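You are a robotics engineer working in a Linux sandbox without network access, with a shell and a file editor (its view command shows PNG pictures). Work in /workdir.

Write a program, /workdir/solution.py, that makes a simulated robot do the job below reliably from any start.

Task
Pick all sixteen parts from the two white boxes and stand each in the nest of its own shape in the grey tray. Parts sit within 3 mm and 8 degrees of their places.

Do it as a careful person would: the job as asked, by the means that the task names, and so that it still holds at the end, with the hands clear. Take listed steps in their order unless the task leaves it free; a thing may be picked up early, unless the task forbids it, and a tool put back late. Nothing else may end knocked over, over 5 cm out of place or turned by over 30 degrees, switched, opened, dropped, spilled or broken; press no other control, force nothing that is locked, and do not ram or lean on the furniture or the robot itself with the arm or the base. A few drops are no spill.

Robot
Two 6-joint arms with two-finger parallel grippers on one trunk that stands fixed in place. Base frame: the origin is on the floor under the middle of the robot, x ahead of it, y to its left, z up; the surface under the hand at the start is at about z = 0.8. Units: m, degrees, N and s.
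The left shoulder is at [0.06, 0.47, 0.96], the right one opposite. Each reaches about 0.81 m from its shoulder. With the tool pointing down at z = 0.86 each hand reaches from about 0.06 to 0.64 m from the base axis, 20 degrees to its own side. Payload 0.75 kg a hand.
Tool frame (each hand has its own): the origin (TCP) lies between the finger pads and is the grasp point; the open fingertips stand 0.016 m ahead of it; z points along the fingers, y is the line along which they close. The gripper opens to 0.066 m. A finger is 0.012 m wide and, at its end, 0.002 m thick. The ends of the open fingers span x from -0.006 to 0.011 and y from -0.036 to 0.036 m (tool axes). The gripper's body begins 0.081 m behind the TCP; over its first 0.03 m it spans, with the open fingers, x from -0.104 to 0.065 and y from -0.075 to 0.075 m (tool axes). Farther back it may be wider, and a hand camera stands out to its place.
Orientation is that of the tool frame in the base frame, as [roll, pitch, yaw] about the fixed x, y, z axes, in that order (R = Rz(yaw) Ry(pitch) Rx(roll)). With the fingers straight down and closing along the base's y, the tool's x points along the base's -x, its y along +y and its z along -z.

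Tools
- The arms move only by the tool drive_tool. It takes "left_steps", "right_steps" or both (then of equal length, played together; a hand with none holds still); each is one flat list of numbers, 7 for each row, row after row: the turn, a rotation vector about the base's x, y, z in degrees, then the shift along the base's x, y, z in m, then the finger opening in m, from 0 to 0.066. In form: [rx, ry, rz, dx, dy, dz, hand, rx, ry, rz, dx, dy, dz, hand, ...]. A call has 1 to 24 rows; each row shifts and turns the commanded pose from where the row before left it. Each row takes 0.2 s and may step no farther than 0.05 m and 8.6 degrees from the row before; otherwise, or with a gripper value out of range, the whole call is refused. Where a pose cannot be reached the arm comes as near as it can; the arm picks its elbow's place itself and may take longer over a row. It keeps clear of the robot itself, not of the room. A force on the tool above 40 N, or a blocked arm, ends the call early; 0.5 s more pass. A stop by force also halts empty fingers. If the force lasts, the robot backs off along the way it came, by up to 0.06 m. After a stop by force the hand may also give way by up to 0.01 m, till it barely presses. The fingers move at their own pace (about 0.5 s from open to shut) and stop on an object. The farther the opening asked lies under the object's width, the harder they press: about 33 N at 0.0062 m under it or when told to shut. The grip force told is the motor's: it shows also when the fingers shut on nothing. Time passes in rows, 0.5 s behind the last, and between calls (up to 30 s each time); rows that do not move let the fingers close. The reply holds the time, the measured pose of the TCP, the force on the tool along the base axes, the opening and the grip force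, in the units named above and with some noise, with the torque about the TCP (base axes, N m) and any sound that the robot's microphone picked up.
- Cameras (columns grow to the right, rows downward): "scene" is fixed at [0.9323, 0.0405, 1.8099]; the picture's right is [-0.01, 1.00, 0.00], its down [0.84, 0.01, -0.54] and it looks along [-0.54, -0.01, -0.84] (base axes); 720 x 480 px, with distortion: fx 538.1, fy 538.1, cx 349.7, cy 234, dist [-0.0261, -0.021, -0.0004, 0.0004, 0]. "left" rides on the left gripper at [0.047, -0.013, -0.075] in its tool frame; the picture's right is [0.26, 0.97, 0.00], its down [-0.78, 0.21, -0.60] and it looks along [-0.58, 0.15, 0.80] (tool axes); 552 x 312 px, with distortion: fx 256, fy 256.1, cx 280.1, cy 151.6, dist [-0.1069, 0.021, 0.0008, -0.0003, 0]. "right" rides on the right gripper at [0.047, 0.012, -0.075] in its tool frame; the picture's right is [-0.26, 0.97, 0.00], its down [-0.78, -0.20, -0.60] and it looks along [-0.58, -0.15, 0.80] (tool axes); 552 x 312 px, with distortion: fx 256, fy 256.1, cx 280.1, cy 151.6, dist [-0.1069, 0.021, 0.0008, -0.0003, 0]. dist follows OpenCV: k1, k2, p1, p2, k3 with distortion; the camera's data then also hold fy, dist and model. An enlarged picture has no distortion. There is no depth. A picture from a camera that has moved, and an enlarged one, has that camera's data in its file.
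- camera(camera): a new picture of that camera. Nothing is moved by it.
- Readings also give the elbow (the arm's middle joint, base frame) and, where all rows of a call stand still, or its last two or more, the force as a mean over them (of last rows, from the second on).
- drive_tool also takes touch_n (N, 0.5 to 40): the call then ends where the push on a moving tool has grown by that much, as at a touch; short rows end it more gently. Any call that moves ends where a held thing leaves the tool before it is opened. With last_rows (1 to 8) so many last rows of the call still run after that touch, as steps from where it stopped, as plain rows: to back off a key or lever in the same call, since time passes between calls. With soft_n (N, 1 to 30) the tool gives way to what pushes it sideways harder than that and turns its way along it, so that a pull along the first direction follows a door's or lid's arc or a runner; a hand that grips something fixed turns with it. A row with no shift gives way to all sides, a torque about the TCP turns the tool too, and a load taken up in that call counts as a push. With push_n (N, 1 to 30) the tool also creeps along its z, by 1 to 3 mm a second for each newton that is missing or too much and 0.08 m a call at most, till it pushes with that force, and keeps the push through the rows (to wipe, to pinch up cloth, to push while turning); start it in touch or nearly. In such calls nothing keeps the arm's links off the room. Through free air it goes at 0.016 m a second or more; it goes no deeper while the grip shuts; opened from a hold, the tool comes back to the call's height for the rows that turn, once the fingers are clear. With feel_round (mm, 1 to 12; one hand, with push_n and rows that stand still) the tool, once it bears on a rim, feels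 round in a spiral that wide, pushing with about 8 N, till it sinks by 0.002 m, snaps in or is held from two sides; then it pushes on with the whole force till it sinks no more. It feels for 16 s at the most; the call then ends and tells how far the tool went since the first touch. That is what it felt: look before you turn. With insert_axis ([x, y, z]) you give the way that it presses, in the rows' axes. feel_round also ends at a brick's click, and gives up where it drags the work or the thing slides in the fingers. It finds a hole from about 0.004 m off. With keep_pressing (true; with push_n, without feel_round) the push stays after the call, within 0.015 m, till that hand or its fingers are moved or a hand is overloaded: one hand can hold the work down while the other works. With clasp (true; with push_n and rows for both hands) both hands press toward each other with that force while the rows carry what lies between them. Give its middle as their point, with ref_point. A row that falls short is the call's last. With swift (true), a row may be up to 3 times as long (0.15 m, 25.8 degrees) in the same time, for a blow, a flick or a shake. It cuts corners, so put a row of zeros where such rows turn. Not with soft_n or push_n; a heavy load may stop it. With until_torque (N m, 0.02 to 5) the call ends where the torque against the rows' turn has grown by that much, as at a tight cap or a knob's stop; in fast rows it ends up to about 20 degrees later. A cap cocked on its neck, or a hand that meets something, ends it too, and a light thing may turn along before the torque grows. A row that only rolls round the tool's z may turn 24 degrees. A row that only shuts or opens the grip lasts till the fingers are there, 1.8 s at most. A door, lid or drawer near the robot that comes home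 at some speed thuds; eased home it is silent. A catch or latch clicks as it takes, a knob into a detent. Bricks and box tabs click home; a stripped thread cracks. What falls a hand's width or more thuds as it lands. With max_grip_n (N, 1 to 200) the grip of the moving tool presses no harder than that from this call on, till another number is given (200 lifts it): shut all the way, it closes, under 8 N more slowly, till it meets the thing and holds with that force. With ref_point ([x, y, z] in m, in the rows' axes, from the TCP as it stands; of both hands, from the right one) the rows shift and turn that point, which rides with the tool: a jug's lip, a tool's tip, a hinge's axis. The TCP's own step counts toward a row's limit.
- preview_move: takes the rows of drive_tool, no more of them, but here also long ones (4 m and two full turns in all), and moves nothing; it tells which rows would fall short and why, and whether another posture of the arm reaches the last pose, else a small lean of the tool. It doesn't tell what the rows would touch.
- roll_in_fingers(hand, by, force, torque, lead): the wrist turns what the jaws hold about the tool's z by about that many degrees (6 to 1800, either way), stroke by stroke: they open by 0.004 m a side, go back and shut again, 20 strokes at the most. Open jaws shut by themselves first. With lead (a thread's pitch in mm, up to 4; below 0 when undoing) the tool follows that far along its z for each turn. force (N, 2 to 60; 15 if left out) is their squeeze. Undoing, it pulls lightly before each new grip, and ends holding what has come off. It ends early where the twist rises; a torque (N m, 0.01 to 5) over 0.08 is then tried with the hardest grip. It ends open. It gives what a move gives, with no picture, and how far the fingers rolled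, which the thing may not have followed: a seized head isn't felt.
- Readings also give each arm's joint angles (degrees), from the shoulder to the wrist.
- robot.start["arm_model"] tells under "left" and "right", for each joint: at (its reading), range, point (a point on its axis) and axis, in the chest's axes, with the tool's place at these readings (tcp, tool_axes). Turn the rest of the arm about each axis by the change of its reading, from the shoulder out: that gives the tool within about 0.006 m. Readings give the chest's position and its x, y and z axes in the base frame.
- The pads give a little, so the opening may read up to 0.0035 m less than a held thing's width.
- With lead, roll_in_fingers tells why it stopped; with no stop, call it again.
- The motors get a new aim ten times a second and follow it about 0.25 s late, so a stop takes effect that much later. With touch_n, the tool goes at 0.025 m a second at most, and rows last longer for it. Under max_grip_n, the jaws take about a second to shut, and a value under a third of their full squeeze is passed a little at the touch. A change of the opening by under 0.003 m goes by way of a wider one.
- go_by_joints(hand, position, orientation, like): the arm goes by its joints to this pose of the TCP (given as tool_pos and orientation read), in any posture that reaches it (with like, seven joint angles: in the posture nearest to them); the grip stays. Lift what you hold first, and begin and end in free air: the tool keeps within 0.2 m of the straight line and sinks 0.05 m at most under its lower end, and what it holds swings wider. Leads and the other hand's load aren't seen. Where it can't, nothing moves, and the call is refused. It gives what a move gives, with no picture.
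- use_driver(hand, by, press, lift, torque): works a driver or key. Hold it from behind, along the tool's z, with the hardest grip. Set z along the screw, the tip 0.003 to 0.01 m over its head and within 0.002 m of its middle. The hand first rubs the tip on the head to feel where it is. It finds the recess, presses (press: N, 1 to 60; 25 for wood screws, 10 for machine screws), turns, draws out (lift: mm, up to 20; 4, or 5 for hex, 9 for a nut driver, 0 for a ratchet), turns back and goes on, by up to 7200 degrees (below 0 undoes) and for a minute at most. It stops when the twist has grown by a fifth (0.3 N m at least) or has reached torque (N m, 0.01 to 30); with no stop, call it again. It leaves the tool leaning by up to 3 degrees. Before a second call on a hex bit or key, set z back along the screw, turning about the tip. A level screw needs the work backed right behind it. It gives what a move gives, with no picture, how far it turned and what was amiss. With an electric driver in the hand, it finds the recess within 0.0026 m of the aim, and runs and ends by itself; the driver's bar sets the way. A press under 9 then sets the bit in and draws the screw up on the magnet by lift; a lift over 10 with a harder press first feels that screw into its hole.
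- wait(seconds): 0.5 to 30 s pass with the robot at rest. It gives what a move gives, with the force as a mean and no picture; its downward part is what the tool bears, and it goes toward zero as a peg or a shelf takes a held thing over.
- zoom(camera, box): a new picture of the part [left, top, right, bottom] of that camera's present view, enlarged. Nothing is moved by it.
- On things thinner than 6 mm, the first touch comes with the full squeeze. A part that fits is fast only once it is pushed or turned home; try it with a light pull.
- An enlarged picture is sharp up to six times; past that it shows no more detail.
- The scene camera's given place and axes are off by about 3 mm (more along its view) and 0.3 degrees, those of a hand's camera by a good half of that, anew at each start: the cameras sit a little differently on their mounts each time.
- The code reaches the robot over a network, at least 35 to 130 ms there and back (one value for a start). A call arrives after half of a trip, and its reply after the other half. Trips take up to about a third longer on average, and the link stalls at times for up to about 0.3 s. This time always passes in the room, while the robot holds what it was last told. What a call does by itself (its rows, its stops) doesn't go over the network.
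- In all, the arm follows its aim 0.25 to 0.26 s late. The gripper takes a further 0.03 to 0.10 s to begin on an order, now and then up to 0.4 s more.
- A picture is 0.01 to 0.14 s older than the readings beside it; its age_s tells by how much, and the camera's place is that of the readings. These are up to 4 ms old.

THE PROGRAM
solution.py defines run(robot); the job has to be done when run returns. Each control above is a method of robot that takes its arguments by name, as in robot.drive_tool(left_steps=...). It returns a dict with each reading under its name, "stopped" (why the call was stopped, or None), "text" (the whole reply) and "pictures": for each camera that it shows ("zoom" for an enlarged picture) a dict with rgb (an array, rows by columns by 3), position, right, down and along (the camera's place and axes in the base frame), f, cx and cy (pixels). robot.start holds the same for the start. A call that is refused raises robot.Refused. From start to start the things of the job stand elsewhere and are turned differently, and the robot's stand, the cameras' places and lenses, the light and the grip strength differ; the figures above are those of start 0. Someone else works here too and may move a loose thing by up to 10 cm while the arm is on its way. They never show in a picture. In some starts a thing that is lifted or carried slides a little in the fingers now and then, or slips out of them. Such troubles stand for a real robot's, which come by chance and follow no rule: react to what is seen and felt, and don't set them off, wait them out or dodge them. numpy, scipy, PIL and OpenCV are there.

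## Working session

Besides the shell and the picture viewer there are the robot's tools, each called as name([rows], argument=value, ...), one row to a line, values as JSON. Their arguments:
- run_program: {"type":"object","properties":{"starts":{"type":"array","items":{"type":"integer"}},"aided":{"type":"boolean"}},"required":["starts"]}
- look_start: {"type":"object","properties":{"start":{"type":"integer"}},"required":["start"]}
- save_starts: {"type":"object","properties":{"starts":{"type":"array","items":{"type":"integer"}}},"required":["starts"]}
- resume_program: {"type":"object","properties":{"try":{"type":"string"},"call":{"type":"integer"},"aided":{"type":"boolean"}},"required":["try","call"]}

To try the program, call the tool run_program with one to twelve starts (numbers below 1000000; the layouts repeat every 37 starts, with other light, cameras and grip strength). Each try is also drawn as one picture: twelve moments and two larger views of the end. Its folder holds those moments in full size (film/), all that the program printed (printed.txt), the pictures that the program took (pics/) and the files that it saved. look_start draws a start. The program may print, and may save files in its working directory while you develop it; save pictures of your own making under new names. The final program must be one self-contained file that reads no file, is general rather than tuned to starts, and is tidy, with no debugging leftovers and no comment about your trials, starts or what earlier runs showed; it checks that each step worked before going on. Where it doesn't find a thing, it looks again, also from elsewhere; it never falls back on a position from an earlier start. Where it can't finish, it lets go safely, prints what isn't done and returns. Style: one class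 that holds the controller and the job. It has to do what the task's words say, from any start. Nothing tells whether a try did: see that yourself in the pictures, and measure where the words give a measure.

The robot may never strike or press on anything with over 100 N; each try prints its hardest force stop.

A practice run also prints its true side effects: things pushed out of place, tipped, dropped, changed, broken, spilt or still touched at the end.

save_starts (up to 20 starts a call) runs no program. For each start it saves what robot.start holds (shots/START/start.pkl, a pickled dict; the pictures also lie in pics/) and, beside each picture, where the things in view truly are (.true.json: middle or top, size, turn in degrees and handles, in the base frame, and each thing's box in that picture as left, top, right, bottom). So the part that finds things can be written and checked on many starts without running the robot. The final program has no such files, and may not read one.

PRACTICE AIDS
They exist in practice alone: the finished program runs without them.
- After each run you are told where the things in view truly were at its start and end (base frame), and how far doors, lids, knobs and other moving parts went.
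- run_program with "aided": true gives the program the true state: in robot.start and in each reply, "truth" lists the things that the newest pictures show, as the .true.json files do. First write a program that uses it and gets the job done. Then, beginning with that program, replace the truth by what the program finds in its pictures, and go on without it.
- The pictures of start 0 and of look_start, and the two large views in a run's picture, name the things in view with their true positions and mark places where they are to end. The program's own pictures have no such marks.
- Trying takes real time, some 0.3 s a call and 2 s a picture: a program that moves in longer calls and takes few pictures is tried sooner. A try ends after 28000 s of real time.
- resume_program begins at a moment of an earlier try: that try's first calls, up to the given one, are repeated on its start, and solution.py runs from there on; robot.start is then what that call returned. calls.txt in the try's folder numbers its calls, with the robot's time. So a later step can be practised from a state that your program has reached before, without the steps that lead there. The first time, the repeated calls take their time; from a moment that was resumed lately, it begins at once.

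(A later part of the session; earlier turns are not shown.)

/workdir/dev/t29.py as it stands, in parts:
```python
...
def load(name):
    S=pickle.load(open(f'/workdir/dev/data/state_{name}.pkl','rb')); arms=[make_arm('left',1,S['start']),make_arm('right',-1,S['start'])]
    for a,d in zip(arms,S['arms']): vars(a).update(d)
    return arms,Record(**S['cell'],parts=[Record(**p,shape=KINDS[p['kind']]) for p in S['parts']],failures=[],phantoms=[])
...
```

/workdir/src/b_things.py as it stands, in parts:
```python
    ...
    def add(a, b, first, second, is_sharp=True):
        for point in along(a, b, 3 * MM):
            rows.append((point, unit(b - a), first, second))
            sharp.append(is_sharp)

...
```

run_program(starts=[10,13,15,17,18], aided=true)

```text
start 10: the program ran to its end; ended at 934 s after 658 calls; force stops 0; side effects: none; picture: runs/022_start10/film.png
truly, at the start (base frame, m): grey nest tray middle [0.332, -0.157, 0.811], turned -86.0 degrees; hex spacer middle [0.225, -0.467, 0.818], turned 113.0 degrees; hex spacer middle [0.359, 0.206, 0.822], turned 8.0 degrees; hex spacer middle [0.302, 0.382, 0.818], turned 29.0 degrees; round billet middle [0.252, 0.324, 0.819], turned 124.0 degrees; round billet middle [0.44, 0.125, 0.823], turned -29.0 degrees; guide pin middle [0.447, 0.259, 0.825], turned 47.0 degrees; guide pin middle [0.435, 0.21, 0.825], turned 149.0 degrees; square block middle [0.376, -0.611, 0.82], turned 132.0 degrees; square block middle [0.427, -0.418, 0.824], turned -121.0 degrees; corner stop middle [0.366, 0.114, 0.822], turned 173.0 degrees; corner stop middle [0.326, -0.503, 0.822], turned 60.0 degrees; clamp wedge middle [0.446, 0.316, 0.818], turned 154.0 degrees; clamp wedge middle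 [0.467, -0.599, 0.818], turned 146.0 degrees; feed cam middle [0.602, -0.388, 0.818], turned 57.0 degrees; feed cam middle [0.578, -0.31, 0.818], turned 31.0 degrees
truly, at the end (base frame, m): grey nest tray middle [0.332, -0.157, 0.811], turned -86.0 degrees; hex spacer middle [0.325, -0.046, 0.826], turned -176.0 degrees; hex spacer middle [0.387, -0.153, 0.826], turned -116.0 degrees; hex spacer middle [0.278, -0.189, 0.826], turned -87.0 degrees; round billet middle [0.267, -0.022, 0.827], turned 83.0 degrees; round billet middle [0.333, -0.156, 0.827], turned -27.0 degrees; guide pin middle [0.282, -0.245, 0.829], turned -23.0 degrees; guide pin middle [0.329, -0.101, 0.829], turned 106.0 degrees; square block middle [0.34, -0.269, 0.828], turned -176.0 degrees; square block middle [0.336, -0.213, 0.828], turned -85.0 degrees; corner stop middle [0.288, -0.302, 0.826], turned -86.0 degrees; corner stop middle [0.389, -0.212, 0.826], turned -176.0 degrees; clamp wedge middle [0.27, -0.077, 0.826], turned 93.0 degrees; clamp wedge middle [0.385, -0.098, 0.826], turned -176.0 degrees; feed cam middle [0.396, -0.268, 0.826], turned -176.0 degrees; feed cam middle [0.386, -0.04, 0.826], turned -86.0 degrees
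Looking again, because the square block is not where it was seen.
Looking again, because drop.
Looking again, because drop.
Looking again, because drop.
Looking again, because drop.
Looking again, because drop.
Looking again, because drop.
All sixteen parts stand in their nests.

start 13: the program ran to its end; ended at 1976 s after 1075 calls; force stops 0; side effects: none; picture: runs/022_start13/film.png
truly, at the start (base frame, m): grey nest tray middle [0.449, -0.048, 0.811], turned -89.0 degrees; hex spacer middle [0.708, -0.265, 0.818], turned -39.0 degrees; hex spacer middle [0.45, 0.31, 0.822], turned -99.0 degrees; hex spacer middle [0.501, 0.176, 0.822], turned 8.0 degrees; round billet middle [0.55, 0.228, 0.823], turned 10.0 degrees; round billet middle [0.394, 0.406, 0.819], turned 55.0 degrees; guide pin middle [0.464, 0.458, 0.821], turned -81.0 degrees; guide pin middle [0.341, 0.337, 0.821], turned -45.0 degrees; square block middle [0.632, -0.226, 0.82], turned 47.0 degrees; square block middle [0.479, -0.294, 0.824], turned 152.0 degrees; corner stop middle [0.55, 0.43, 0.818], turned -138.0 degrees; corner stop middle [0.459, -0.358, 0.822], turned 37.0 degrees; clamp wedge middle [0.523, 0.311, 0.822], turned -164.0 degrees; clamp wedge middle [0.384, -0.345, 0.822], turned 137.0 degrees; feed cam middle [0.316, -0.247, 0.818], turned 50.0 degrees; feed cam middle [0.457, -0.515, 0.818], turned -68.0 degrees
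truly, at the end (base frame, m): grey nest tray middle [0.449, -0.048, 0.811], turned -89.0 degrees; hex spacer middle [0.505, -0.048, 0.826], turned 64.0 degrees; hex spacer middle [0.449, 0.063, 0.826], turned -120.0 degrees; hex spacer middle [0.394, -0.077, 0.826], turned 90.0 degrees; round billet middle [0.45, -0.049, 0.827], turned -43.0 degrees; round billet middle [0.392, 0.092, 0.827], turned 21.0 degrees; guide pin middle [0.449, 0.007, 0.829], turned -60.0 degrees; square block middle [0.45, -0.104, 0.828], turned -89.0 degrees; square block middle [0.451, -0.16, 0.828], turned 91.0 degrees; corner stop middle [0.504, -0.105, 0.826], turned -179.0 degrees; corner stop middle [0.397, -0.191, 0.826], turned -90.0 degrees; clamp wedge middle [0.392, 0.036, 0.826], turned 91.0 degrees; clamp wedge middle [0.505, 0.007, 0.826], turned -179.0 degrees; feed cam middle [0.507, -0.164, 0.826], turned -176.0 degrees; pusher head middle [0.393, -0.021, 0.83], turned 90.0 degrees; white parts box middle [0.46, -0.355, 0.814], turned -90.0 degrees
truly, parts that move: clamp pad slides from 0 (shut) to 30 (open) mm: -0 at the start, -0 to -0 on the way, -0 at the end; press platen slides from 0 (shut) to 70 (open) mm: -0 at the start, -0 to -0 on the way, -0 at the end
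Looking again, because drop.
Looking again, because the hex spacer is not in the fingers.
Looking again, because drop.
Looking again, because drop.
Looking again, because drop.
Looking again, because drop.
Looking again, because drop.
Looking again, because the pusher head is not seen standing in its nest.
Looking again, because the guide pin is not where it was seen.
Looking again, because the guide pin is not where it was seen.
Looking again, because the guide pin is not where it was seen.
Looking again, because the guide pin is not where it was seen.
Looking again, because the guide pin is not where it was seen.
Not done: no part in the nest for guide pin, feed cam

start 15: the program ran to its end; ended at 1719 s after 925 calls; force stops 3, the hardest at 60 N; side effects: none; picture: runs/022_start15/film.png
truly, at the start (base frame, m): grey nest tray middle [0.375, 0.0, 0.811], turned -91.0 degrees; hex spacer middle [0.571, -0.192, 0.818], turned -154.0 degrees; hex spacer middle [0.399, 0.355, 0.822], turned 59.0 degrees; hex spacer middle [0.235, 0.099, 0.818], turned 28.0 degrees; round billet middle [0.426, 0.239, 0.823], turned -63.0 degrees; round billet middle [0.415, 0.293, 0.823], turned 147.0 degrees; guide pin middle [0.272, 0.209, 0.821], turned -122.0 degrees; guide pin middle [0.337, 0.518, 0.821], turned -14.0 degrees; square block middle [0.382, -0.478, 0.82], turned 21.0 degrees; square block middle [0.358, -0.283, 0.824], turned -117.0 degrees; corner stop middle [0.275, 0.509, 0.818], turned -5.0 degrees; corner stop middle [0.309, -0.294, 0.822], turned -79.0 degrees; clamp wedge middle [0.252, -0.004, 0.818], turned 74.0 degrees; clamp wedge middle [0.3, -0.447, 0.818], turned 67.0 degrees; feed cam middle [0.474, -0.447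, 0.818], turned 125.0 degrees; feed cam middle [0.376, -0.37, 0.822], turned 40.0 degrees
truly, at the end (base frame, m): grey nest tray middle [0.375, 0.0, 0.811], turned -91.0 degrees; hex spacer middle [0.319, -0.027, 0.826], turned 149.0 degrees; hex spacer middle [0.432, 0.0, 0.826], turned 59.0 degrees; hex spacer middle [0.377, 0.112, 0.826], turned 60.0 degrees; round billet middle [0.375, 0.0, 0.827], turned -104.0 degrees; round billet middle [0.321, 0.141, 0.827], turned 132.0 degrees; guide pin middle [0.318, -0.082, 0.829], turned -100.0 degrees; guide pin middle [0.376, 0.056, 0.829], turned -66.0 degrees; square block middle [0.374, -0.056, 0.828], turned 90.0 degrees; square block middle [0.374, -0.111, 0.828], turned -91.0 degrees; corner stop middle [0.428, -0.06, 0.826], turned 179.0 degrees; corner stop middle [0.32, -0.141, 0.826], turned -91.0 degrees; clamp wedge middle [0.321, 0.086, 0.826], turned 90.0 degrees; clamp wedge middle [0.33, -0.451, 0.813], turned 78.0 degrees; feed cam middle [0.474, -0.447, 0.818], turned 125.0 degrees; feed cam middle [0.414, -0.299, 0.816], turned 31.0 degrees
Looking again, because drop.
Looking again, because the square block is not where it was seen.
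Looking again, because drop.
Looking again, because drop.
Looking again, because drop.
Looking again, because the pusher head is not seen in the fingers.
Looking again, because the pusher head is not where it was seen.
Looking again, because drop.
Looking again, because the fingers did not close on the corner stop.
Looking again, because drop.
Looking again, because the clamp wedge is not where it was seen.
Looking again, because the clamp wedge is not where it was seen.
Looking again, because the hex spacer is not in the fingers.
Looking again, because the pusher head is not where it was seen.
Looking again, because the hex spacer is not where it was seen.
Looking again, because the hex spacer is not where it was seen.
Looking again, because the hex spacer is not where it was seen.
Looking again, because the fingers did not get round the hex spacer.
Looking again, because the fingers did not get round the clamp wedge.
Looking again, because the right arm was stopped (stopped in row 3 (right hand): the force on the tool passed its limit at 40 N (the readings are from after the stop); the commanded pose is now the measured one).
Looking again, because the right arm was stopped (stopped in row 6 (right hand): the force on the tool passed its limit at 40 N (the readings are from after the stop); the commanded pose is now the measured one).
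Looking again, because the fingers did not get round the feed cam.
Looking again, because the right arm was stopped (stopped in row 5 (right hand): the held thing left the tool; the commanded pose is now the measured one).
Looking again, because the right arm was stopped (stopped in row 4 (right hand): the force on the tool passed its limit at 60 N (the readings are from after the stop); the commanded pose is now the measured one).
Not done: no part in the nest for pusher head, feed cam, clamp wedge, feed cam

start 17: the program ran to its end; ended at 1061 s after 617 calls; force stops 0; side effects: none; picture: runs/022_start17/film.png
truly, at the start (base frame, m): grey nest tray middle [0.422, -0.006, 0.811], turned -87.0 degrees; hex spacer middle [0.451, -0.362, 0.822], turned -144.0 degrees; hex spacer middle [0.469, 0.501, 0.818], turned -161.0 degrees; hex spacer middle [0.461, 0.318, 0.822], turned 19.0 degrees; round billet middle [0.35, 0.375, 0.823], turned 28.0 degrees; round billet middle [0.281, 0.418, 0.819], turned 23.0 degrees; guide pin middle [0.502, 0.29, 0.825], turned -66.0 degrees; guide pin middle [0.281, 0.254, 0.821], turned -39.0 degrees; square block middle [0.291, -0.123, 0.82], turned -21.0 degrees; square block middle [0.477, -0.432, 0.82], turned -73.0 degrees; corner stop middle [0.327, 0.516, 0.818], turned 86.0 degrees; corner stop middle [0.407, -0.478, 0.818], turned -165.0 degrees; clamp wedge middle [0.279, 0.195, 0.818], turned 7.0 degrees; clamp wedge middle [0.609, -0.172, 0.818], turned -107.0 degrees; feed cam middle [0.281, -0.2, 0.818], turned -150.0 degrees; feed cam middle [0.286, -0.378, 0.818], turned -40.0 degrees
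truly, at the end (base frame, m): grey nest tray middle [0.422, -0.006, 0.811], turned -87.0 degrees; hex spacer middle [0.367, -0.037, 0.826], turned -147.0 degrees; hex spacer middle [0.478, -0.003, 0.826], turned 123.0 degrees; hex spacer middle [0.416, 0.105, 0.826], turned 4.0 degrees; round billet middle [0.422, -0.006, 0.827], turned 97.0 degrees; round billet middle [0.359, 0.13, 0.827], turned -2.0 degrees; guide pin middle [0.371, -0.093, 0.829], turned -116.0 degrees; guide pin middle [0.419, 0.05, 0.829], turned -8.0 degrees; square block middle [0.428, -0.118, 0.828], turned -87.0 degrees; square block middle [0.424, -0.062, 0.828], turned 93.0 degrees; corner stop middle [0.479, -0.061, 0.826], turned -176.0 degrees; corner stop middle [0.377, -0.151, 0.826], turned -87.0 degrees; clamp wedge middle [0.36, 0.075, 0.826], turned 93.0 degrees; clamp wedge middle [0.476, 0.052, 0.826], turned -177.0 degrees; feed cam middle [0.485, -0.119, 0.826], turned -176.0 degrees; feed cam middle [0.477, 0.109, 0.826], turned -89.0 degrees
Looking again, because drop.
Looking again, because drop.
Looking again, because drop.
Looking again, because drop.
Looking again, because drop.
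Looking again, because drop.
All sixteen parts stand in their nests.

start 18: the program ran to its end; ended at 1350 s after 926 calls; force stops 0; side effects: none; picture: runs/022_start18/film.png
truly, at the start (base frame, m): grey nest tray middle [0.417, -0.102, 0.811], turned -85.0 degrees; hex spacer middle [0.466, -0.443, 0.822], turned -43.0 degrees; hex spacer middle [0.38, 0.425, 0.818], turned 145.0 degrees; hex spacer middle [0.272, 0.102, 0.818], turned 82.0 degrees; round billet middle [0.426, 0.18, 0.823], turned 95.0 degrees; round billet middle [0.413, 0.292, 0.823], turned 151.0 degrees; guide pin middle [0.318, 0.315, 0.825], turned -151.0 degrees; guide pin middle [0.325, 0.24, 0.825], turned 57.0 degrees; square block middle [0.558, -0.31, 0.82], turned 103.0 degrees; square block middle [0.655, -0.363, 0.82], turned -145.0 degrees; corner stop middle [0.509, 0.389, 0.818], turned -143.0 degrees; corner stop middle [0.398, -0.469, 0.822], turned -98.0 degrees; clamp wedge middle [0.34, 0.182, 0.822], turned 81.0 degrees; clamp wedge middle [0.513, -0.526, 0.818], turned -61.0 degrees; feed cam middle [0.448, -0.347, 0.822], turned 145.0 degrees; feed cam middle [0.454, -0.545, 0.818], turned -110.0 degrees
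truly, at the end (base frame, m): grey nest tray middle [0.417, -0.102, 0.811], turned -85.0 degrees; hex spacer middle [0.363, -0.135, 0.826], turned -25.0 degrees; hex spacer middle [0.407, 0.009, 0.826], turned 124.0 degrees; hex spacer middle [0.472, -0.097, 0.826], turned 65.0 degrees; round billet middle [0.349, 0.033, 0.827], turned 72.0 degrees; round billet middle [0.417, -0.102, 0.827], turned 150.0 degrees; guide pin middle [0.367, -0.191, 0.829], turned 63.0 degrees; guide pin middle [0.413, -0.047, 0.829], turned -4.0 degrees; square block middle [0.422, -0.157, 0.828], turned -85.0 degrees; square block middle [0.425, -0.215, 0.828], turned -85.0 degrees; corner stop middle [0.375, -0.248, 0.826], turned -86.0 degrees; corner stop middle [0.474, -0.156, 0.826], turned -175.0 degrees; clamp wedge middle [0.353, -0.023, 0.826], turned 94.0 degrees; clamp wedge middle [0.468, -0.042, 0.826], turned -175.0 degrees; feed cam middle [0.481, -0.214, 0.826], turned -175.0 degrees; feed cam middle [0.468, 0.015, 0.826], turned -84.0 degrees
Looking again, because drop.
Looking again, because drop.
Looking again, because the hex spacer is not where it was seen.
Looking again, because drop.
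Looking again, because drop.
Looking again, because drop.
Looking again, because drop.
Looking again, because the square block has turned too far in the fingers.
Looking again, because the clamp wedge is not where it was seen.
Looking again, because the fingers did not get round the clamp wedge.
Looking again, because the clamp wedge is not where it was seen.
Looking again, because the clamp wedge is not where it was seen.
All sixteen parts stand in their nests.
```

```bash
cd /workdir && cat > dev/S <<'E'
#!/bin/bash
# S RUN [from] : surveys (first parts), moves, drops and failures
awk -F'[[ ]' -v a=${2:-0} -v b=${3:-99999} '$2>=a && $2<=b' /workdir/runs/$1/log.txt | grep "SURVEY\|MOVE\|FAIL\|DROP" | grep -v "drive drop" | sed -E 's/ [0-9]+s c[0-9]+\]//; s/ +/ /g; s/tray \[[^]]*\] //; s/ q5.*//; s/\(stopped in row ([0-9]+) \([a-z]+ hand\):/\1/; s/; the commanded.*//; s/([0-9])\.[0-9]+ ([0-9]+)\.[0-9]+ lean/\1 \2 lean/' | cut -c1-${4:-125}
E
chmod +x dev/S; dev/S 022_start13 280 900
```

```text
[285 MOVE left hex spacer [500.7 170.8] nest 2 w 22 cost 3 3 lean [22, 23]
[297 FAIL see_load the hex spacer is not in the fingers 
[315 SURVEY filled 10 corne 548,429 t0 s97; feed 321,-257 t0 s94; clamp 387,-352 t0 s93; guide 462,453 t0 s80; hex s 711,-270
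[315 MOVE left corner stop [548.2 429.2] nest None w 30 cost 0 0 lean [0, 0]
[324 DROP corner stop [0.5471, 0.3097, 0.9053] edge 233
[341 SURVEY filled 10 corne 550,429 t0 s104; feed 321,-257 t0 s95; clamp 387,-352 t0 s92; guide 462,453 t0 s80; hex s 711,-27
[341 MOVE left corner stop [550.1 428.9] nest None w 30 cost 0 0 lean [0, 0]
[350 DROP corner stop [0.4236, 0.0772, 0.9015] edge 110
[367 SURVEY filled 10 corne 497,189 t0 s114; feed 321,-257 t0 s94; clamp 387,-352 t0 s93; guide 462,453 t0 s80; hex s 711,-27
[367 MOVE left corner stop [497.2 189.4] nest None w 30 cost 0 0 lean [0, 0]
[383 MOVE right corner stop [334.7 2.7] nest 12 w 30 cost 0 0 lean [8, 8]
[402 MOVE left guide pin [461.7 452.7] nest None w 18 cost 0 0 lean [0, 0]
[418 MOVE right guide pin [334.5 4.1] nest 1 w 18 cost 0 0 lean [0, 0]
[428 DROP guide pin [0.4006, -0.1271, 0.9078] edge 87
[445 SURVEY filled 11 feed 321,-257 t0 s95; clamp 387,-352 t0 s93; hex s 711,-270 t0 s75; pushe 573,-507 t90 s71; guide 556,-
[445 MOVE right feed cam [ 321. -256.9] nest None w 25 cost 0 0 lean [0, 0]
[460 MOVE left feed cam [334.9 3.2] nest 15 w 25 cost 1 2 lean [15, 15]
[470 DROP feed cam [0.384, 0.0202, 0.9082] edge 70
[487 SURVEY filled 11 feed 335,3 t0 s113; clamp 387,-352 t0 s93; hex s 711,-270 t0 s74; pushe 573,-507 t90 s71; guide 552,-27
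[487 MOVE left feed cam [335.4 2.8] nest 15 w 25 cost 1 2 lean [15, 15]
[496 DROP feed cam [0.4428, 0.0348, 0.9067] edge 129
[513 SURVEY filled 11 clamp 387,-352 t0 s92; hex s 711,-270 t0 s75; pushe 573,-507 t90 s71; guide 353,-288 t89 s71 MISSING ['
[513 MOVE right clamp wedge [ 386.8 -351.9] nest 14 w 26 cost 18 8 lean [30, 30]
[536 MOVE right hex spacer [ 710.9 -270.2] nest 13 w 26 cost 21 11 lean [37, 37]
[586 SURVEY filled 13 pushe 573,-507 t90 s70; guide 552,-36 t82 s64 MISSING ['feed cam']
[635 MOVE right pusher head [ 574.7 -508.7] nest 3 w 36 cost 18 22 lean [25, 68]
[657 FAIL insert the pusher head is not seen standing in its nest 
[673 SURVEY filled 14 guide 552,-28 t83 s64 MISSING ['feed cam']
[722 MOVE right guide pin [ 645.1 -440.4] nest None w 0 cost 73 17 lean [55, 55]
[724 FAIL see_part the guide pin is not where it was seen 0
[740 SURVEY filled 14 guide 412,-21 t77 s66 MISSING ['feed cam']
[789 MOVE right guide pin [ 575.9 -273.9] nest 1 w 18 cost 18 9 lean [32, 45]
[791 FAIL see_part the guide pin is not where it was seen 43
[807 SURVEY filled 14 guide 412,-21 t75 s64 MISSING ['feed cam']
[856 MOVE right guide pin [ 657.8 -317. ] nest None w 0 cost 4 10 lean [19, 19]
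[859 FAIL see_part the guide pin is not where it was seen 48
[876 SURVEY filled 14 guide 551,38 t82 s64 MISSING ['feed cam']
```

```bash
cd /workdir && cat dev/pics.py | head -20; python - <<'E'
import pickle
c=pickle.load(open('runs/022_start13/out.pkl','rb'))[1]
seen=set()
for i in range(428,len(c)):
    for t in c[i][2].get('truth') or []:
        if t['name'] in('guide pin','feed cam'):
            k=(t['name'],tuple(round(x,2) for x in t['centre']))
            if k not in seen: seen.add(k); print(i+1,c[i][0],c[i][1].get('camera'),t['name'],t['centre'],t['tilt'])
E
OMP_NUM_THREADS=1 python dev/pics.py 022_start13 500 501
```

```text
"""pics.py RUN call... : the raw pictures of these calls"""
import sys,pickle,glob,os,cv2,numpy as np
d=f'/workdir/runs/{sys.argv[1]}'; want=[int(a) for a in sys.argv[2:]]; calls=pickle.load(open(d+'/out.pkl','rb'))[1]
files=iter(sorted([f for f in glob.glob(d+'/pics/*.png') if not os.path.basename(f).startswith('000')],key=lambda f:int(os.path.basename(f).split('_')[0])))
F={i+1:next(files) for i,c in enumerate(calls) for _ in c[2]['pictures']}; L=[cv2.imread(F[w]) for w in want if w in F]; n=2 if len(L)<7 else 3
h=max(i.shape[0] for i in L); w=max(i.shape[1] for i in L); L=[cv2.copyMakeBorder(i,0,h-i.shape[0],0,w-i.shape[1],0) for i in L]; L+=[L[0]*0]*(-len(L)%n)
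cv2.imwrite('/workdir/view/a.png',np.vstack([np.hstack(L[i:i+n]) for i in range(0,len(L),n)]))
for w in want:
    for p in calls[w-1][2]['pictures'].values(): print(w,p['position'],p['along'],p.get('age_s'),[t.get('centre',t) for t in calls[w-1][2].get('truth') or [] if 'tray' in str(t)][:1])
429 wait None guide pin [0.18, 0.039, 0.055] 90
429 wait None guide pin [0.449, 0.007, 0.829] 0
429 wait None feed cam [0.316, -0.247, 0.818] 0
429 wait None feed cam [0.507, -0.164, 0.826] 0
451 drive_tool None feed cam [0.315, -0.245, 0.818] 0
452 drive_tool None feed cam [0.314, -0.246, 0.874] 0
454 drive_tool None feed cam [0.333, 0.014, 0.876] 0
456 drive_tool None feed cam [0.333, 0.015, 0.827] 0
457 drive_tool None feed cam [0.334, 0.014, 0.818] 0
467 drive_tool None feed cam [0.335, 0.014, 0.818] 0
468 drive_tool None feed cam [0.335, 0.015, 0.873] 0
494 drive_tool None feed cam [0.335, 0.016, 0.872] 0
496 drive_tool None feed cam [0.193, -0.001, 0.063] 91
497 wait None feed cam [0.195, 0.002, 0.063] 90
499 drive_tool None feed cam [0.197, 0.008, 0.063] 90
502 zoom scene feed cam [0.221, -0.018, 0.058] 90
500 [1.1458 0.2505 1.6354] [-0.6799 -0.2562 -0.687 ] 0.099 [[0.449, -0.048, 0.811]]
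501 [1.1458 0.2505 1.6354] [-0.6799 -0.2562 -0.687 ] 0.06 [[0.449, -0.048, 0.811]]
```

View /workdir/view/a.png

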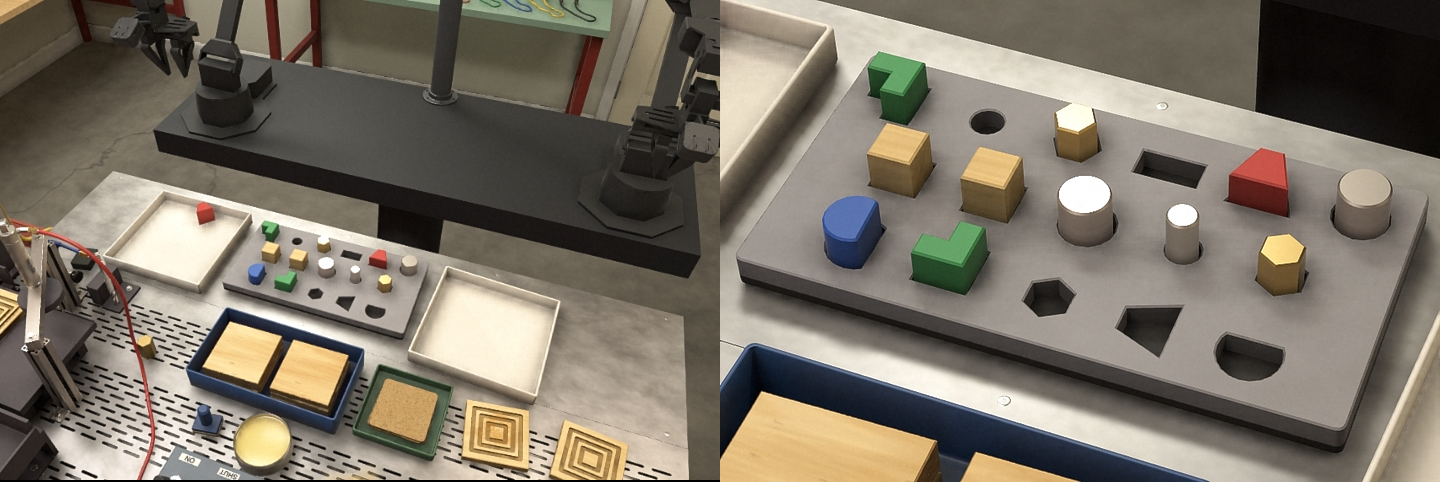

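```bash
cd /workdir && dev/S 022_start15 270 2000 150
```

```text
[278 MOVE right hex spacer [ 571.3 -191.4] nest 2 w 22 cost 4 0 lean [8, 8]
[305 MOVE right feed cam [ 378.1 -373.4] nest 11 w 25 cost 4 2 lean [0, 0]
[314 DROP feed cam [0.4322, -0.2325, 0.8979] edge 225
[331 SURVEY filled 8 hex s 363,240 t89 s103; corne 321,-208 t0 s102; corne 272,508 t0 s94; clamp 299,-447 t0 s94; guide 272,210 t0 s84; pushe 287,-221
[331 MOVE left guide pin [271.5 210.1] nest 1 w 18 cost 3 1 lean [15, 15]
[349 MOVE right pusher head [ 287. -220.6] nest 3 w 16 cost 7 0 lean [8, 7]
[359 DROP pusher head [0.3166, 0.0353, 0.9038] edge 109
[376 SURVEY filled 9 hex s 363,240 t89 s104; corne 321,-208 t0 s103; corne 272,508 t0 s95; clamp 299,-447 t0 s94; pushe 332,23 t0 s79; feed 469,-445 t
[376 MOVE left pusher head [332.4 23.2] nest 3 w 16 cost 0 0 lean [0, 0]
[378 MOVE left pusher head [325.2 27. ] nest 3 w 16 cost 0 0 lean [3, 0]
[427 FAIL see_load the pusher head is not seen in the fingers 0/39
[432 FAIL see_load the pusher head is not seen in the fingers 0/39
[438 FAIL see_part the pusher head is not where it was seen 36
[454 SURVEY filled 9 corne 321,-208 t0 s105; hex s 363,240 t89 s104; corne 272,508 t0 s94; clamp 299,-447 t0 s93; pushe 353,-181 t19 s66; feed 469,-44
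[454 MOVE right corner stop [ 321.1 -208.4] nest 0 w 30 cost 10 0 lean [7, 8]
[463 DROP corner stop [0.3114, -0.1367, 0.9048] edge 104
[480 SURVEY filled 9 hex s 363,240 t89 s104; corne 272,508 t0 s94; clamp 299,-447 t0 s93; corne 356,-245 t0 s74; feed 478,-444 t0 s71; pushe 488,-104 
[480 MOVE right corner stop [ 355.5 -244.7] nest 12 w 30 cost 0 0 lean [0, 0]
[488 FAIL pick the fingers did not close on the corner stop 
[504 SURVEY filled 9 hex s 363,240 t89 s105; corne 351,-245 t90 s113; corne 272,508 t0 s94; clamp 299,-447 t0 s93; feed 469,-445 t0 s67; pushe 488,-95
[504 MOVE left corner stop [272.3 507.7] nest 12 w 30 cost 5 6 lean [22, 23]
[527 MOVE right clamp wedge [ 299. -446.9] nest None w 26 cost 0 0 lean [0, 0]
[537 DROP clamp wedge [0.3585, -0.3316, 0.9041] edge 151
[554 SURVEY filled 10 hex s 363,240 t90 s104; corne 351,-245 t90 s113; clamp 338,-451 t13 s84; pushe 488,-104 t0 s70; feed 469,-445 t0 s63 MISSING ['f
[554 MOVE right clamp wedge [ 338.3 -451. ] nest None w 26 cost 0 0 lean [6, 8]
[556 MOVE right clamp wedge [ 328.9 -453.5] nest None w 26 cost 0 0 lean [5, 8]
[558 MOVE right clamp wedge [ 327. -455.2] nest None w 26 cost 0 0 lean [5, 8]
[562 FAIL see_part the clamp wedge is not where it was seen 52
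[578 SURVEY filled 10 hex s 363,240 t89 s104; corne 351,-245 t90 s113; clamp 338,-451 t12 s84; pushe 488,-95 t78 s66; feed 469,-445 t0 s66 MISSING ['f
[578 MOVE right clamp wedge [ 338.1 -450.8] nest None w 26 cost 0 0 lean [5, 8]
[580 MOVE right clamp wedge [ 328.8 -453.8] nest None w 26 cost 0 0 lean [5, 7]
[583 FAIL see_part the clamp wedge is not where it was seen 44
[599 SURVEY filled 10 hex s 363,240 t89 s104; corne 351,-245 t90 s113; clamp 329,-452 t90 s108; feed 469,-445 t0 s67; pushe 248,-125 t88 s66 MISSING [
[599 MOVE right corner stop [ 350.8 -244.5] nest 0 w 30 cost 12 9 lean [45, 45]
[619 MOVE left hex spacer [363.2 240.1] nest 13 w 26 cost 34 21 lean [37, 53]
[632 FAIL see_load the hex spacer is not in the fingers 
[649 SURVEY filled 11 hex s 344,192 t87 s101; clamp 329,-452 t90 s108; pushe 292,-141 t78 s72; feed 478,-444 t0 s68 MISSING ['feed cam']
[649 MOVE right pusher head [ 291.9 -141.1] nest 3 w 36 cost 28 6 lean [58, 38]
[651 FAIL see_part the pusher head is not where it was seen 0
[667 SURVEY filled 11 hex s 348,188 t89 s97; clamp 329,-452 t90 s107; feed 478,-444 t0 s69; pushe 571,-517 t0 s62 MISSING ['feed cam']
[667 MOVE left hex spacer [347.7 188.5] nest None w 0 cost 1 8 lean [0, 0]
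[669 FAIL see_part the hex spacer is not where it was seen 0
[685 SURVEY filled 11 clamp 329,-452 t90 s108; hex s 344,192 t87 s100; feed 478,-444 t0 s72; pushe 488,-104 t0 s68 MISSING ['feed cam']
[685 MOVE left hex spacer [343.8 192. ] nest None w 0 cost 0 10 lean [0, 0]
[687 FAIL see_part the hex spacer is not where it was seen 0
[703 SURVEY filled 11 clamp 329,-452 t90 s107; hex s 367,170 t85 s83; feed 478,-444 t0 s74; pushe 488,-104 t0 s68; feed 461,-444 t89 s63 MISSING []
[703 MOVE left hex spacer [367.1 170.3] nest None w 26 cost 16 17 lean [25, 60]
[713 FAIL see_load the hex spacer is not in the fingers 
[718 FAIL see_part the hex spacer is not where it was seen 0
[734 SURVEY filled 11 hex s 381,164 t88 s106; clamp 329,-452 t90 s108; feed 478,-444 t0 s68; pushe 487,-91 t83 s62 MISSING ['feed cam']
[734 MOVE left hex spacer [381. 164.5] nest None w 22 cost 16 18 lean [44, 60]
[742 FAIL transfer the fingers did not get round the hex spacer 
[760 SURVEY filled 11 hex s 381,164 t89 s105; clamp 329,-452 t90 s108; feed 469,-445 t0 s69; pushe 567,-518 t0 s65 MISSING ['feed cam']
[760 MOVE left hex spacer [380.7 163.8] nest None w 26 cost 26 18 lean [29, 60]
[777 MOVE right hex spacer [242. -1.] nest 13 w 22 cost 0 2 lean [15, 15]
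[812 SURVEY filled 12 clamp 329,-452 t90 s108; feed 469,-445 t0 s65; pushe 488,-95 t78 s64 MISSING ['feed cam']
[812 MOVE right clamp wedge [ 329. -451.8] nest None w 34 cost 120 13 lean [47, 52]
[818 FAIL transfer the fingers did not get round the clamp wedge 
[836 SURVEY filled 12 clamp 329,-452 t90 s107; feed 478,-444 t0 s68; pushe 488,-95 t78 s64 MISSING ['feed cam']
[836 MOVE right clamp wedge [ 329. -451.8] nest None w 34 cost 132 17 lean [42, 60]
[842 FAIL drive the right arm was stopped 3 the force on the tool passed its limit at 40 N (the readings are from after the stop)
[860 SURVEY filled 12 clamp 329,-452 t90 s108; feed 478,-444 t0 s69; pushe 488,-104 t0 s65 MISSING ['feed cam']
[860 MOVE right clamp wedge [ 329. -451.8] nest None w 34 cost 145 17 lean [42, 60]
[864 FAIL drive the right arm was stopped 6 the force on the tool passed its limit at 40 N (the readings are from after the stop)
[882 SURVEY filled 12 clamp 329,-452 t90 s108; feed 435,-275 t0 s74; feed 478,-444 t0 s70; pushe 567,-518 t0 s66 MISSING []
[882 MOVE right feed cam [ 434.7 -274.5] nest 11 w 25 cost 1 0 lean [8, 8]
[884 MOVE right feed cam [ 442.5 -284.9] nest 11 w 25 cost 1 1 lean [15, 15]
[891 FAIL transfer the fingers did not get round the feed cam 
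[893 FAIL drive the right arm was stopped 5 the held thing left the tool
[910 SURVEY filled 12 clamp 329,-452 t90 s108; feed 478,-444 t0 s71; pushe 488,-95 t79 s66 MISSING ['feed cam']
[910 MOVE right clamp wedge [ 329. -451.8] nest None w 34 cost 136 8 lean [52, 45]
[921 FAIL drive the right arm was stopped 4 the force on the tool passed its limit at 60 N (the readings are from after the stop)
```

```bash
cd /workdir && cat > dev/P <<'E'
#!/usr/bin/env python3
import pickle,sys
c=pickle.load(open(f'/workdir/runs/{sys.argv[1]}/out.pkl','rb'))[1]
print(' '.join(f"{i+1}{c[i][1]['camera'][0] if c[i][0]=='camera' else 'z'}" for a,b in zip(sys.argv[2::2],sys.argv[3::2]) for i in range(int(a)-1,int(b)) if c[i][0] in('camera','zoom')))
E
chmod +x dev/P; dev/P 022_start15 376 390 424 438 625 632 709 713 736 742 797 818 836 842 884 891 910 921; dev/L 022_start15 376 395 110; dev/L 022_start15 910 925 110; OMP_NUM_THREADS=1 python dev/pics.py 022_start15 799 802 807 808
```

```text
376z 378l 380l 382l 387l 389l 425l 427l 429s 430z 432l 438l 625l 629l 632l 711l 713l 737l 739l 799s 800z 801z 802z 803z 804z 805z 806z 807z 808z 809z 810z 811z 812z 815r 817r 836z 839r 841r 884r 886r 888r 910z 912r 914r 916r 918r 920r
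[376 SURVEY tray [375.9 -0.1] filled 9 hex s 363,240 t89 s104; corne 321,-208 t0 s103; corne 272,508 t0 s95; c
[376 MOVE left pusher head [332.4 23.2] nest 3 w 16 cost 0.02 0.01 lean [0, 0] q5 [-42, -31]
[377 travel [ 0.9 0.2 3.8 0.1 -0.2 -0.3]
[378 part 76 [-7.2 3.8 -5.5 -3.2 0.8 0. ]
[378 MOVE left pusher head [325.2 27. ] nest 3 w 16 cost 0.07 0.01 lean [3, 0] q5 [-43, -31]
[379 travel [ 2.3 0.9 1.2 0.1 -0.2 0.1]
[380 part 74 [-0.1 -0.2 -0.3 -1.1 -0.2 0.2]
[381 steer [-1.2 -1.3 -2. 0.2 0.3 0.1]
[382 part 71 [ 0.2 -0.2 2.5 0.3 -2.1 1.6]
[383 steer [-0.1 -1.1 -2.6 0.1 0.4 -0. ]
[384 steer [-0.6 0.2 -1.1 -0.3 0.1 0.1]
[386 steer [ 0.3 -1. -1.6 -0.1 0. -0.2]
[387 load 58/70 [ 1.1 -1.3 0.3 -0.5 -0.5 -0.5] w 16.20
[388 travel [-0.8 -0.6 -0.7 0. -0.1 -0.1]
[389 load 68/75 [ 0.8 -1. -4.8 -0.5 1. 0.5] w 16.20
[389 tray 102 0.86 [-0.2 -0.1 -0. 0. ] miss [-1.3 0.8 44.1 1.1 -0.6 -0.6]
[390 steer [ 0. 0.9 -0.5 0.3 0.1 -0. ]
[391 load 66/76 [ 0.9 -0.3 -0.9 0.3 1.2 -1.1] w 16.20
[391 tray 67 0.80 [ 0.2 -0.3 0. -0.1] miss [-0.6 2.8 1.8 1.5 0.3 1.1]
[392 steer [ 0.2 0.6 -0.8 0.2 0.3 0.3]
[393 load 59/72 [ 1.2 -0.5 -1.3 0.5 1.4 -0.9] w 16.20
[393 tray 81 0.84 [-0.6 0.2 -0.1 0. ] miss [0. 2.3 1.8 1.6 0.7 1.2]
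[394 steer [ 0.6 -0.2 -0.1 -0.1 0. 0. ]
[395 load 64/70 [ 0.2 -0.3 -0.2 1.3 8.8 -0.9] w 16.20
[395 tray 67 0.80 [ 0.9 -0. 0. 0. ] miss [-0.9 3.3 1.7 8.8 0.9 0.8]
[910 SURVEY tray [375.9 -0.1] filled 12 clamp 329,-452 t90 s108; feed 478,-444 t0 s71; pushe 488,-95 t79 s66 M
[910 MOVE right clamp wedge [ 329. -451.8] nest None w 34 cost 136.25 8.63 lean [52, 45] q5 [126, -56]
[911 REPLY None ['stops so far: 2, the hardest at 40 N']
[911 travel [-1.3 -2.5 -1.4 -0.5 0.4 -0.2]
[912 part 92 [ 0.2 -0.6 0. 0.1 0.5 -0.3]
[913 REPLY None ['stops so far: 2, the hardest at 40 N']
[913 steer [ 3. 9.7 4.3 1.7 -2.7 0.4]
[914 part 79 [ 0.5 -0.6 -0.3 0.1 -0.5 0.2]
[915 REPLY None ['stops so far: 2, the hardest at 40 N']
[915 steer [ 5.4 10.5 3.5 1.7 -2.3 0.8]
[916 part 78 [ 0.1 -0.3 -0.3 0.2 -0.1 0.2]
[917 REPLY None ['stops so far: 2, the hardest at 40 N']
[917 steer [ 5.4 10.8 3.4 1.7 -2.2 0.5]
[918 part 80 [-0.1 0. -0. -0. 0.1 -0.3]
[919 REPLY None ['stops so far: 2, the hardest at 40 N']
[919 steer [ 5.2 9.9 3.3 2. -2. 0.5]
[920 part 79 [-0.2 0.1 0.1 -0.3 0.1 0. ]
[921 REPLY stopped in row 4 (right hand): the force on the tool passed its limit at 60 N (the readings are fro
[921 FAIL drive the right arm was stopped (stopped in row 4 (right hand): the force on the tool passed its lim
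[923 REPLY None ['stops so far: 3, the hardest at 60 N']
[923 steer [-2.1 0.4 -2.2 -0.3 0.4 -0.2]
[925 REPLY None ['stops so far: 3, the hardest at 60 N']
[925 travel [-2.9 0.6 -0.4 -0.1 -0.1 -0.3]
[925 END rss 878
799 [ 1.0208 -0.4241  1.5005] [-0.6949  0.3589 -0.6231] 0.117 [[0.375, 0.0, 0.811]]
802 [ 1.0208 -0.4241  1.5005] [-0.6949  0.3589 -0.6231] 0.107 [[0.375, 0.0, 0.811]]
807 [ 1.0208 -0.4241  1.5005] [-0.6949  0.3589 -0.6231] 0.102 [[0.375, 0.0, 0.811]]
808 [ 1.0208 -0.4241  1.5005] [-0.6949  0.3589 -0.6231] 0.102 [[0.375, 0.0, 0.811]]
```

View /workdir/view/a.png

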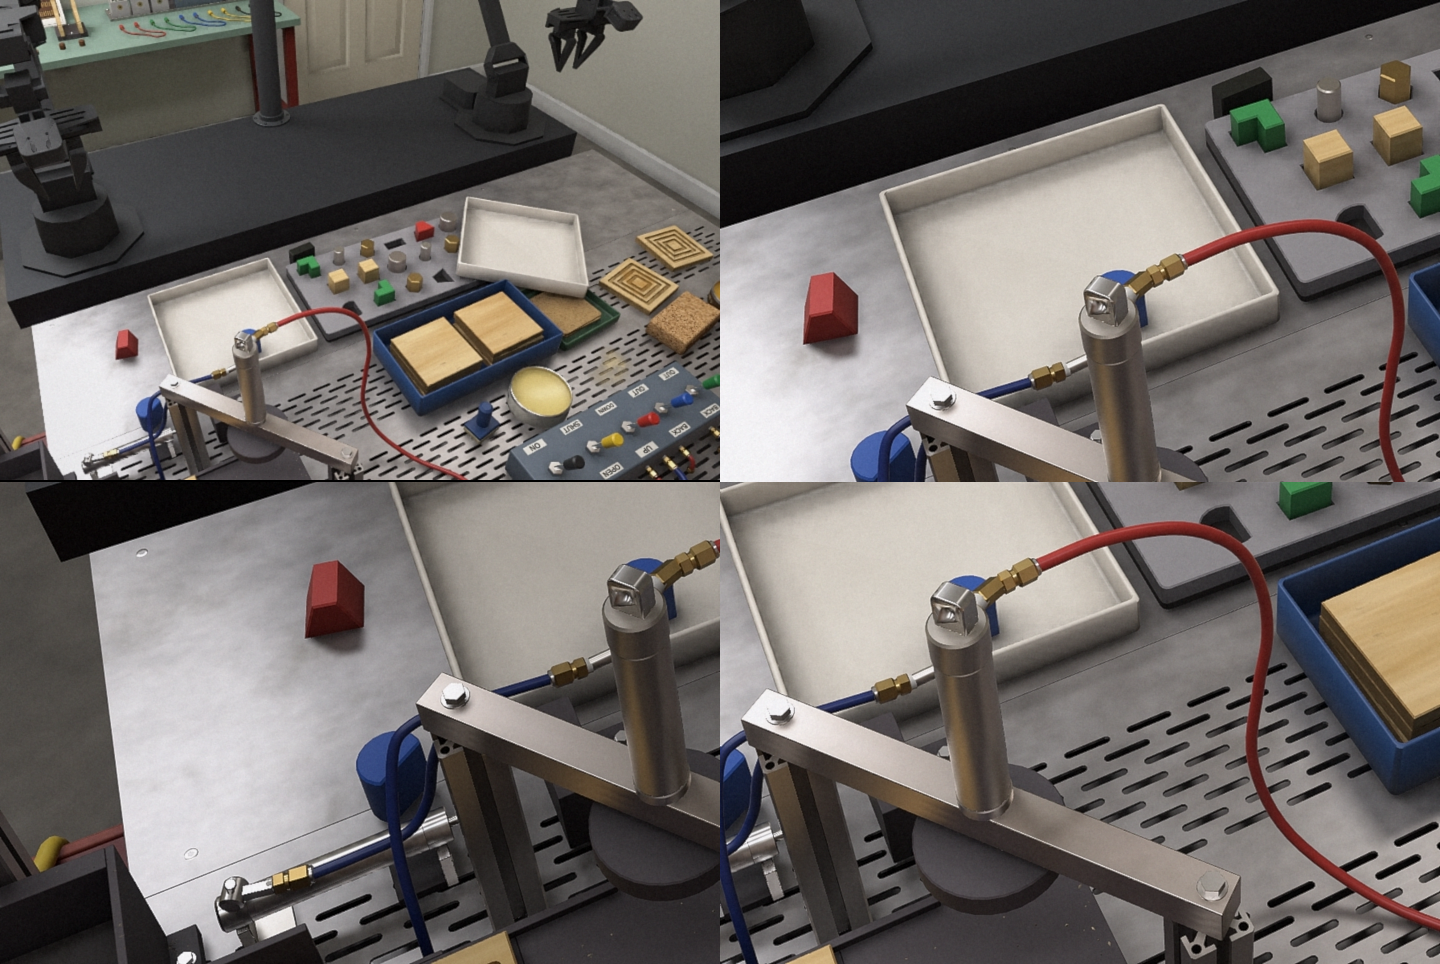

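```bash
cd /workdir && python - <<'E'
import pickle
c=pickle.load(open('runs/022_start15/out.pkl','rb'))[1]
seen=set()
for i in range(len(c)):
    for t in c[i][2].get('truth') or []:
        if 'box' in t['name'] and t['centre'][1]>0.1 or 'pusher head' in t['name'] and 358<i<392:
            k=(t['name'],tuple(round(x/.006) for x in t['centre']))
            if k not in seen: seen.add(k); print(i+1,t['name'],t['centre'],t['tilt'],t['yaw'])
E
dev/L 022_start15 619 632 100; dev/L 022_start15 703 718 100; OMP_NUM_THREADS=1 python dev/replay.py 022_start15 625 629 632 711 713 920 > /dev/null
```

```text
[619 tray 201 0.91 [ 0.4 -0. -0.1 0. ] 
[619 seated 0 corner stop True 90 [-0. 1.1 0.2]
[619 MOVE left hex spacer [363.2 240.1] nest 13 w 26 cost 34.13 21.19 lean [37, 53] q5 [16, -105]
[621 travel [-0.2 0.6 2.5 -0.3 0.1 -0.1]
[622 travel [-1. -0.2 -0.9 -0. 0.1 -0. ]
[623 part 91 [ 0.8 0.1 -0.5 1.4 0.1 0.2]
[624 steer [-1.4 0.8 -1.3 0.3 0.4 0.2]
[625 part 93 [ 0.3 -0. -0.2 0.3 -0.5 0.1]
[626 steer [-0.2 -0.6 -0.1 -0.3 0.1 -0.3]
[628 steer [ 0.5 1.5 -6.1 0.3 0.5 -0.4]
[629 load 0/64 [ -2.5 1.6 4.3 -12.4 -0.3 -10.9] w 27.50
[631 travel [-1.1 -0.5 3.1 0. 0.3 -0.2]
[632 FAIL see_load the hex spacer is not in the fingers 
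[703 SURVEY tray [375.9 -0.1] filled 11 clamp 329,-452 t90 s107; hex s 367,170 t85 s83; feed 478,-44
[703 MOVE left hex spacer [367.1 170.3] nest None w 26 cost 16.60 17.86 lean [25, 60] q5 [1, 116]
[704 travel [-0.2 -1.9 -0.7 0.1 0.1 0. ]
[705 part 82 [ 4.3 -3.7 2.6 0.2 -0.8 0.4]
[706 steer [-1.8 0.9 -2.8 0.5 0.4 -0.2]
[707 part 87 [ 0.4 -0.1 0.6 0. 1.1 -0.2]
[708 steer [-0.7 -0.7 -1.6 0.1 0.2 -0.3]
[710 steer [ 0.8 1.3 -6.2 0.5 0.7 -0.5]
[711 load 45/66 [-3.3 3.8 7.6 24. -7.2 15.9] w 28.30
[712 travel [-1.8 0.4 2.6 -0.5 -0.3 -0.2]
[713 FAIL see_load the hex spacer is not in the fingers 
[714 steer [1.1 2.7 1.7 0. 0.2 0.1]
[715 PRESS [-73.1 68.7 -24.7 -0. 0.3 121.3] F [0.8, 2.2, 1.6]
[717 steer [ 1.2 -0.3 4.8 -0.4 -0. 0. ]
[718 FAIL see_part the hex spacer is not where it was seen 0
```

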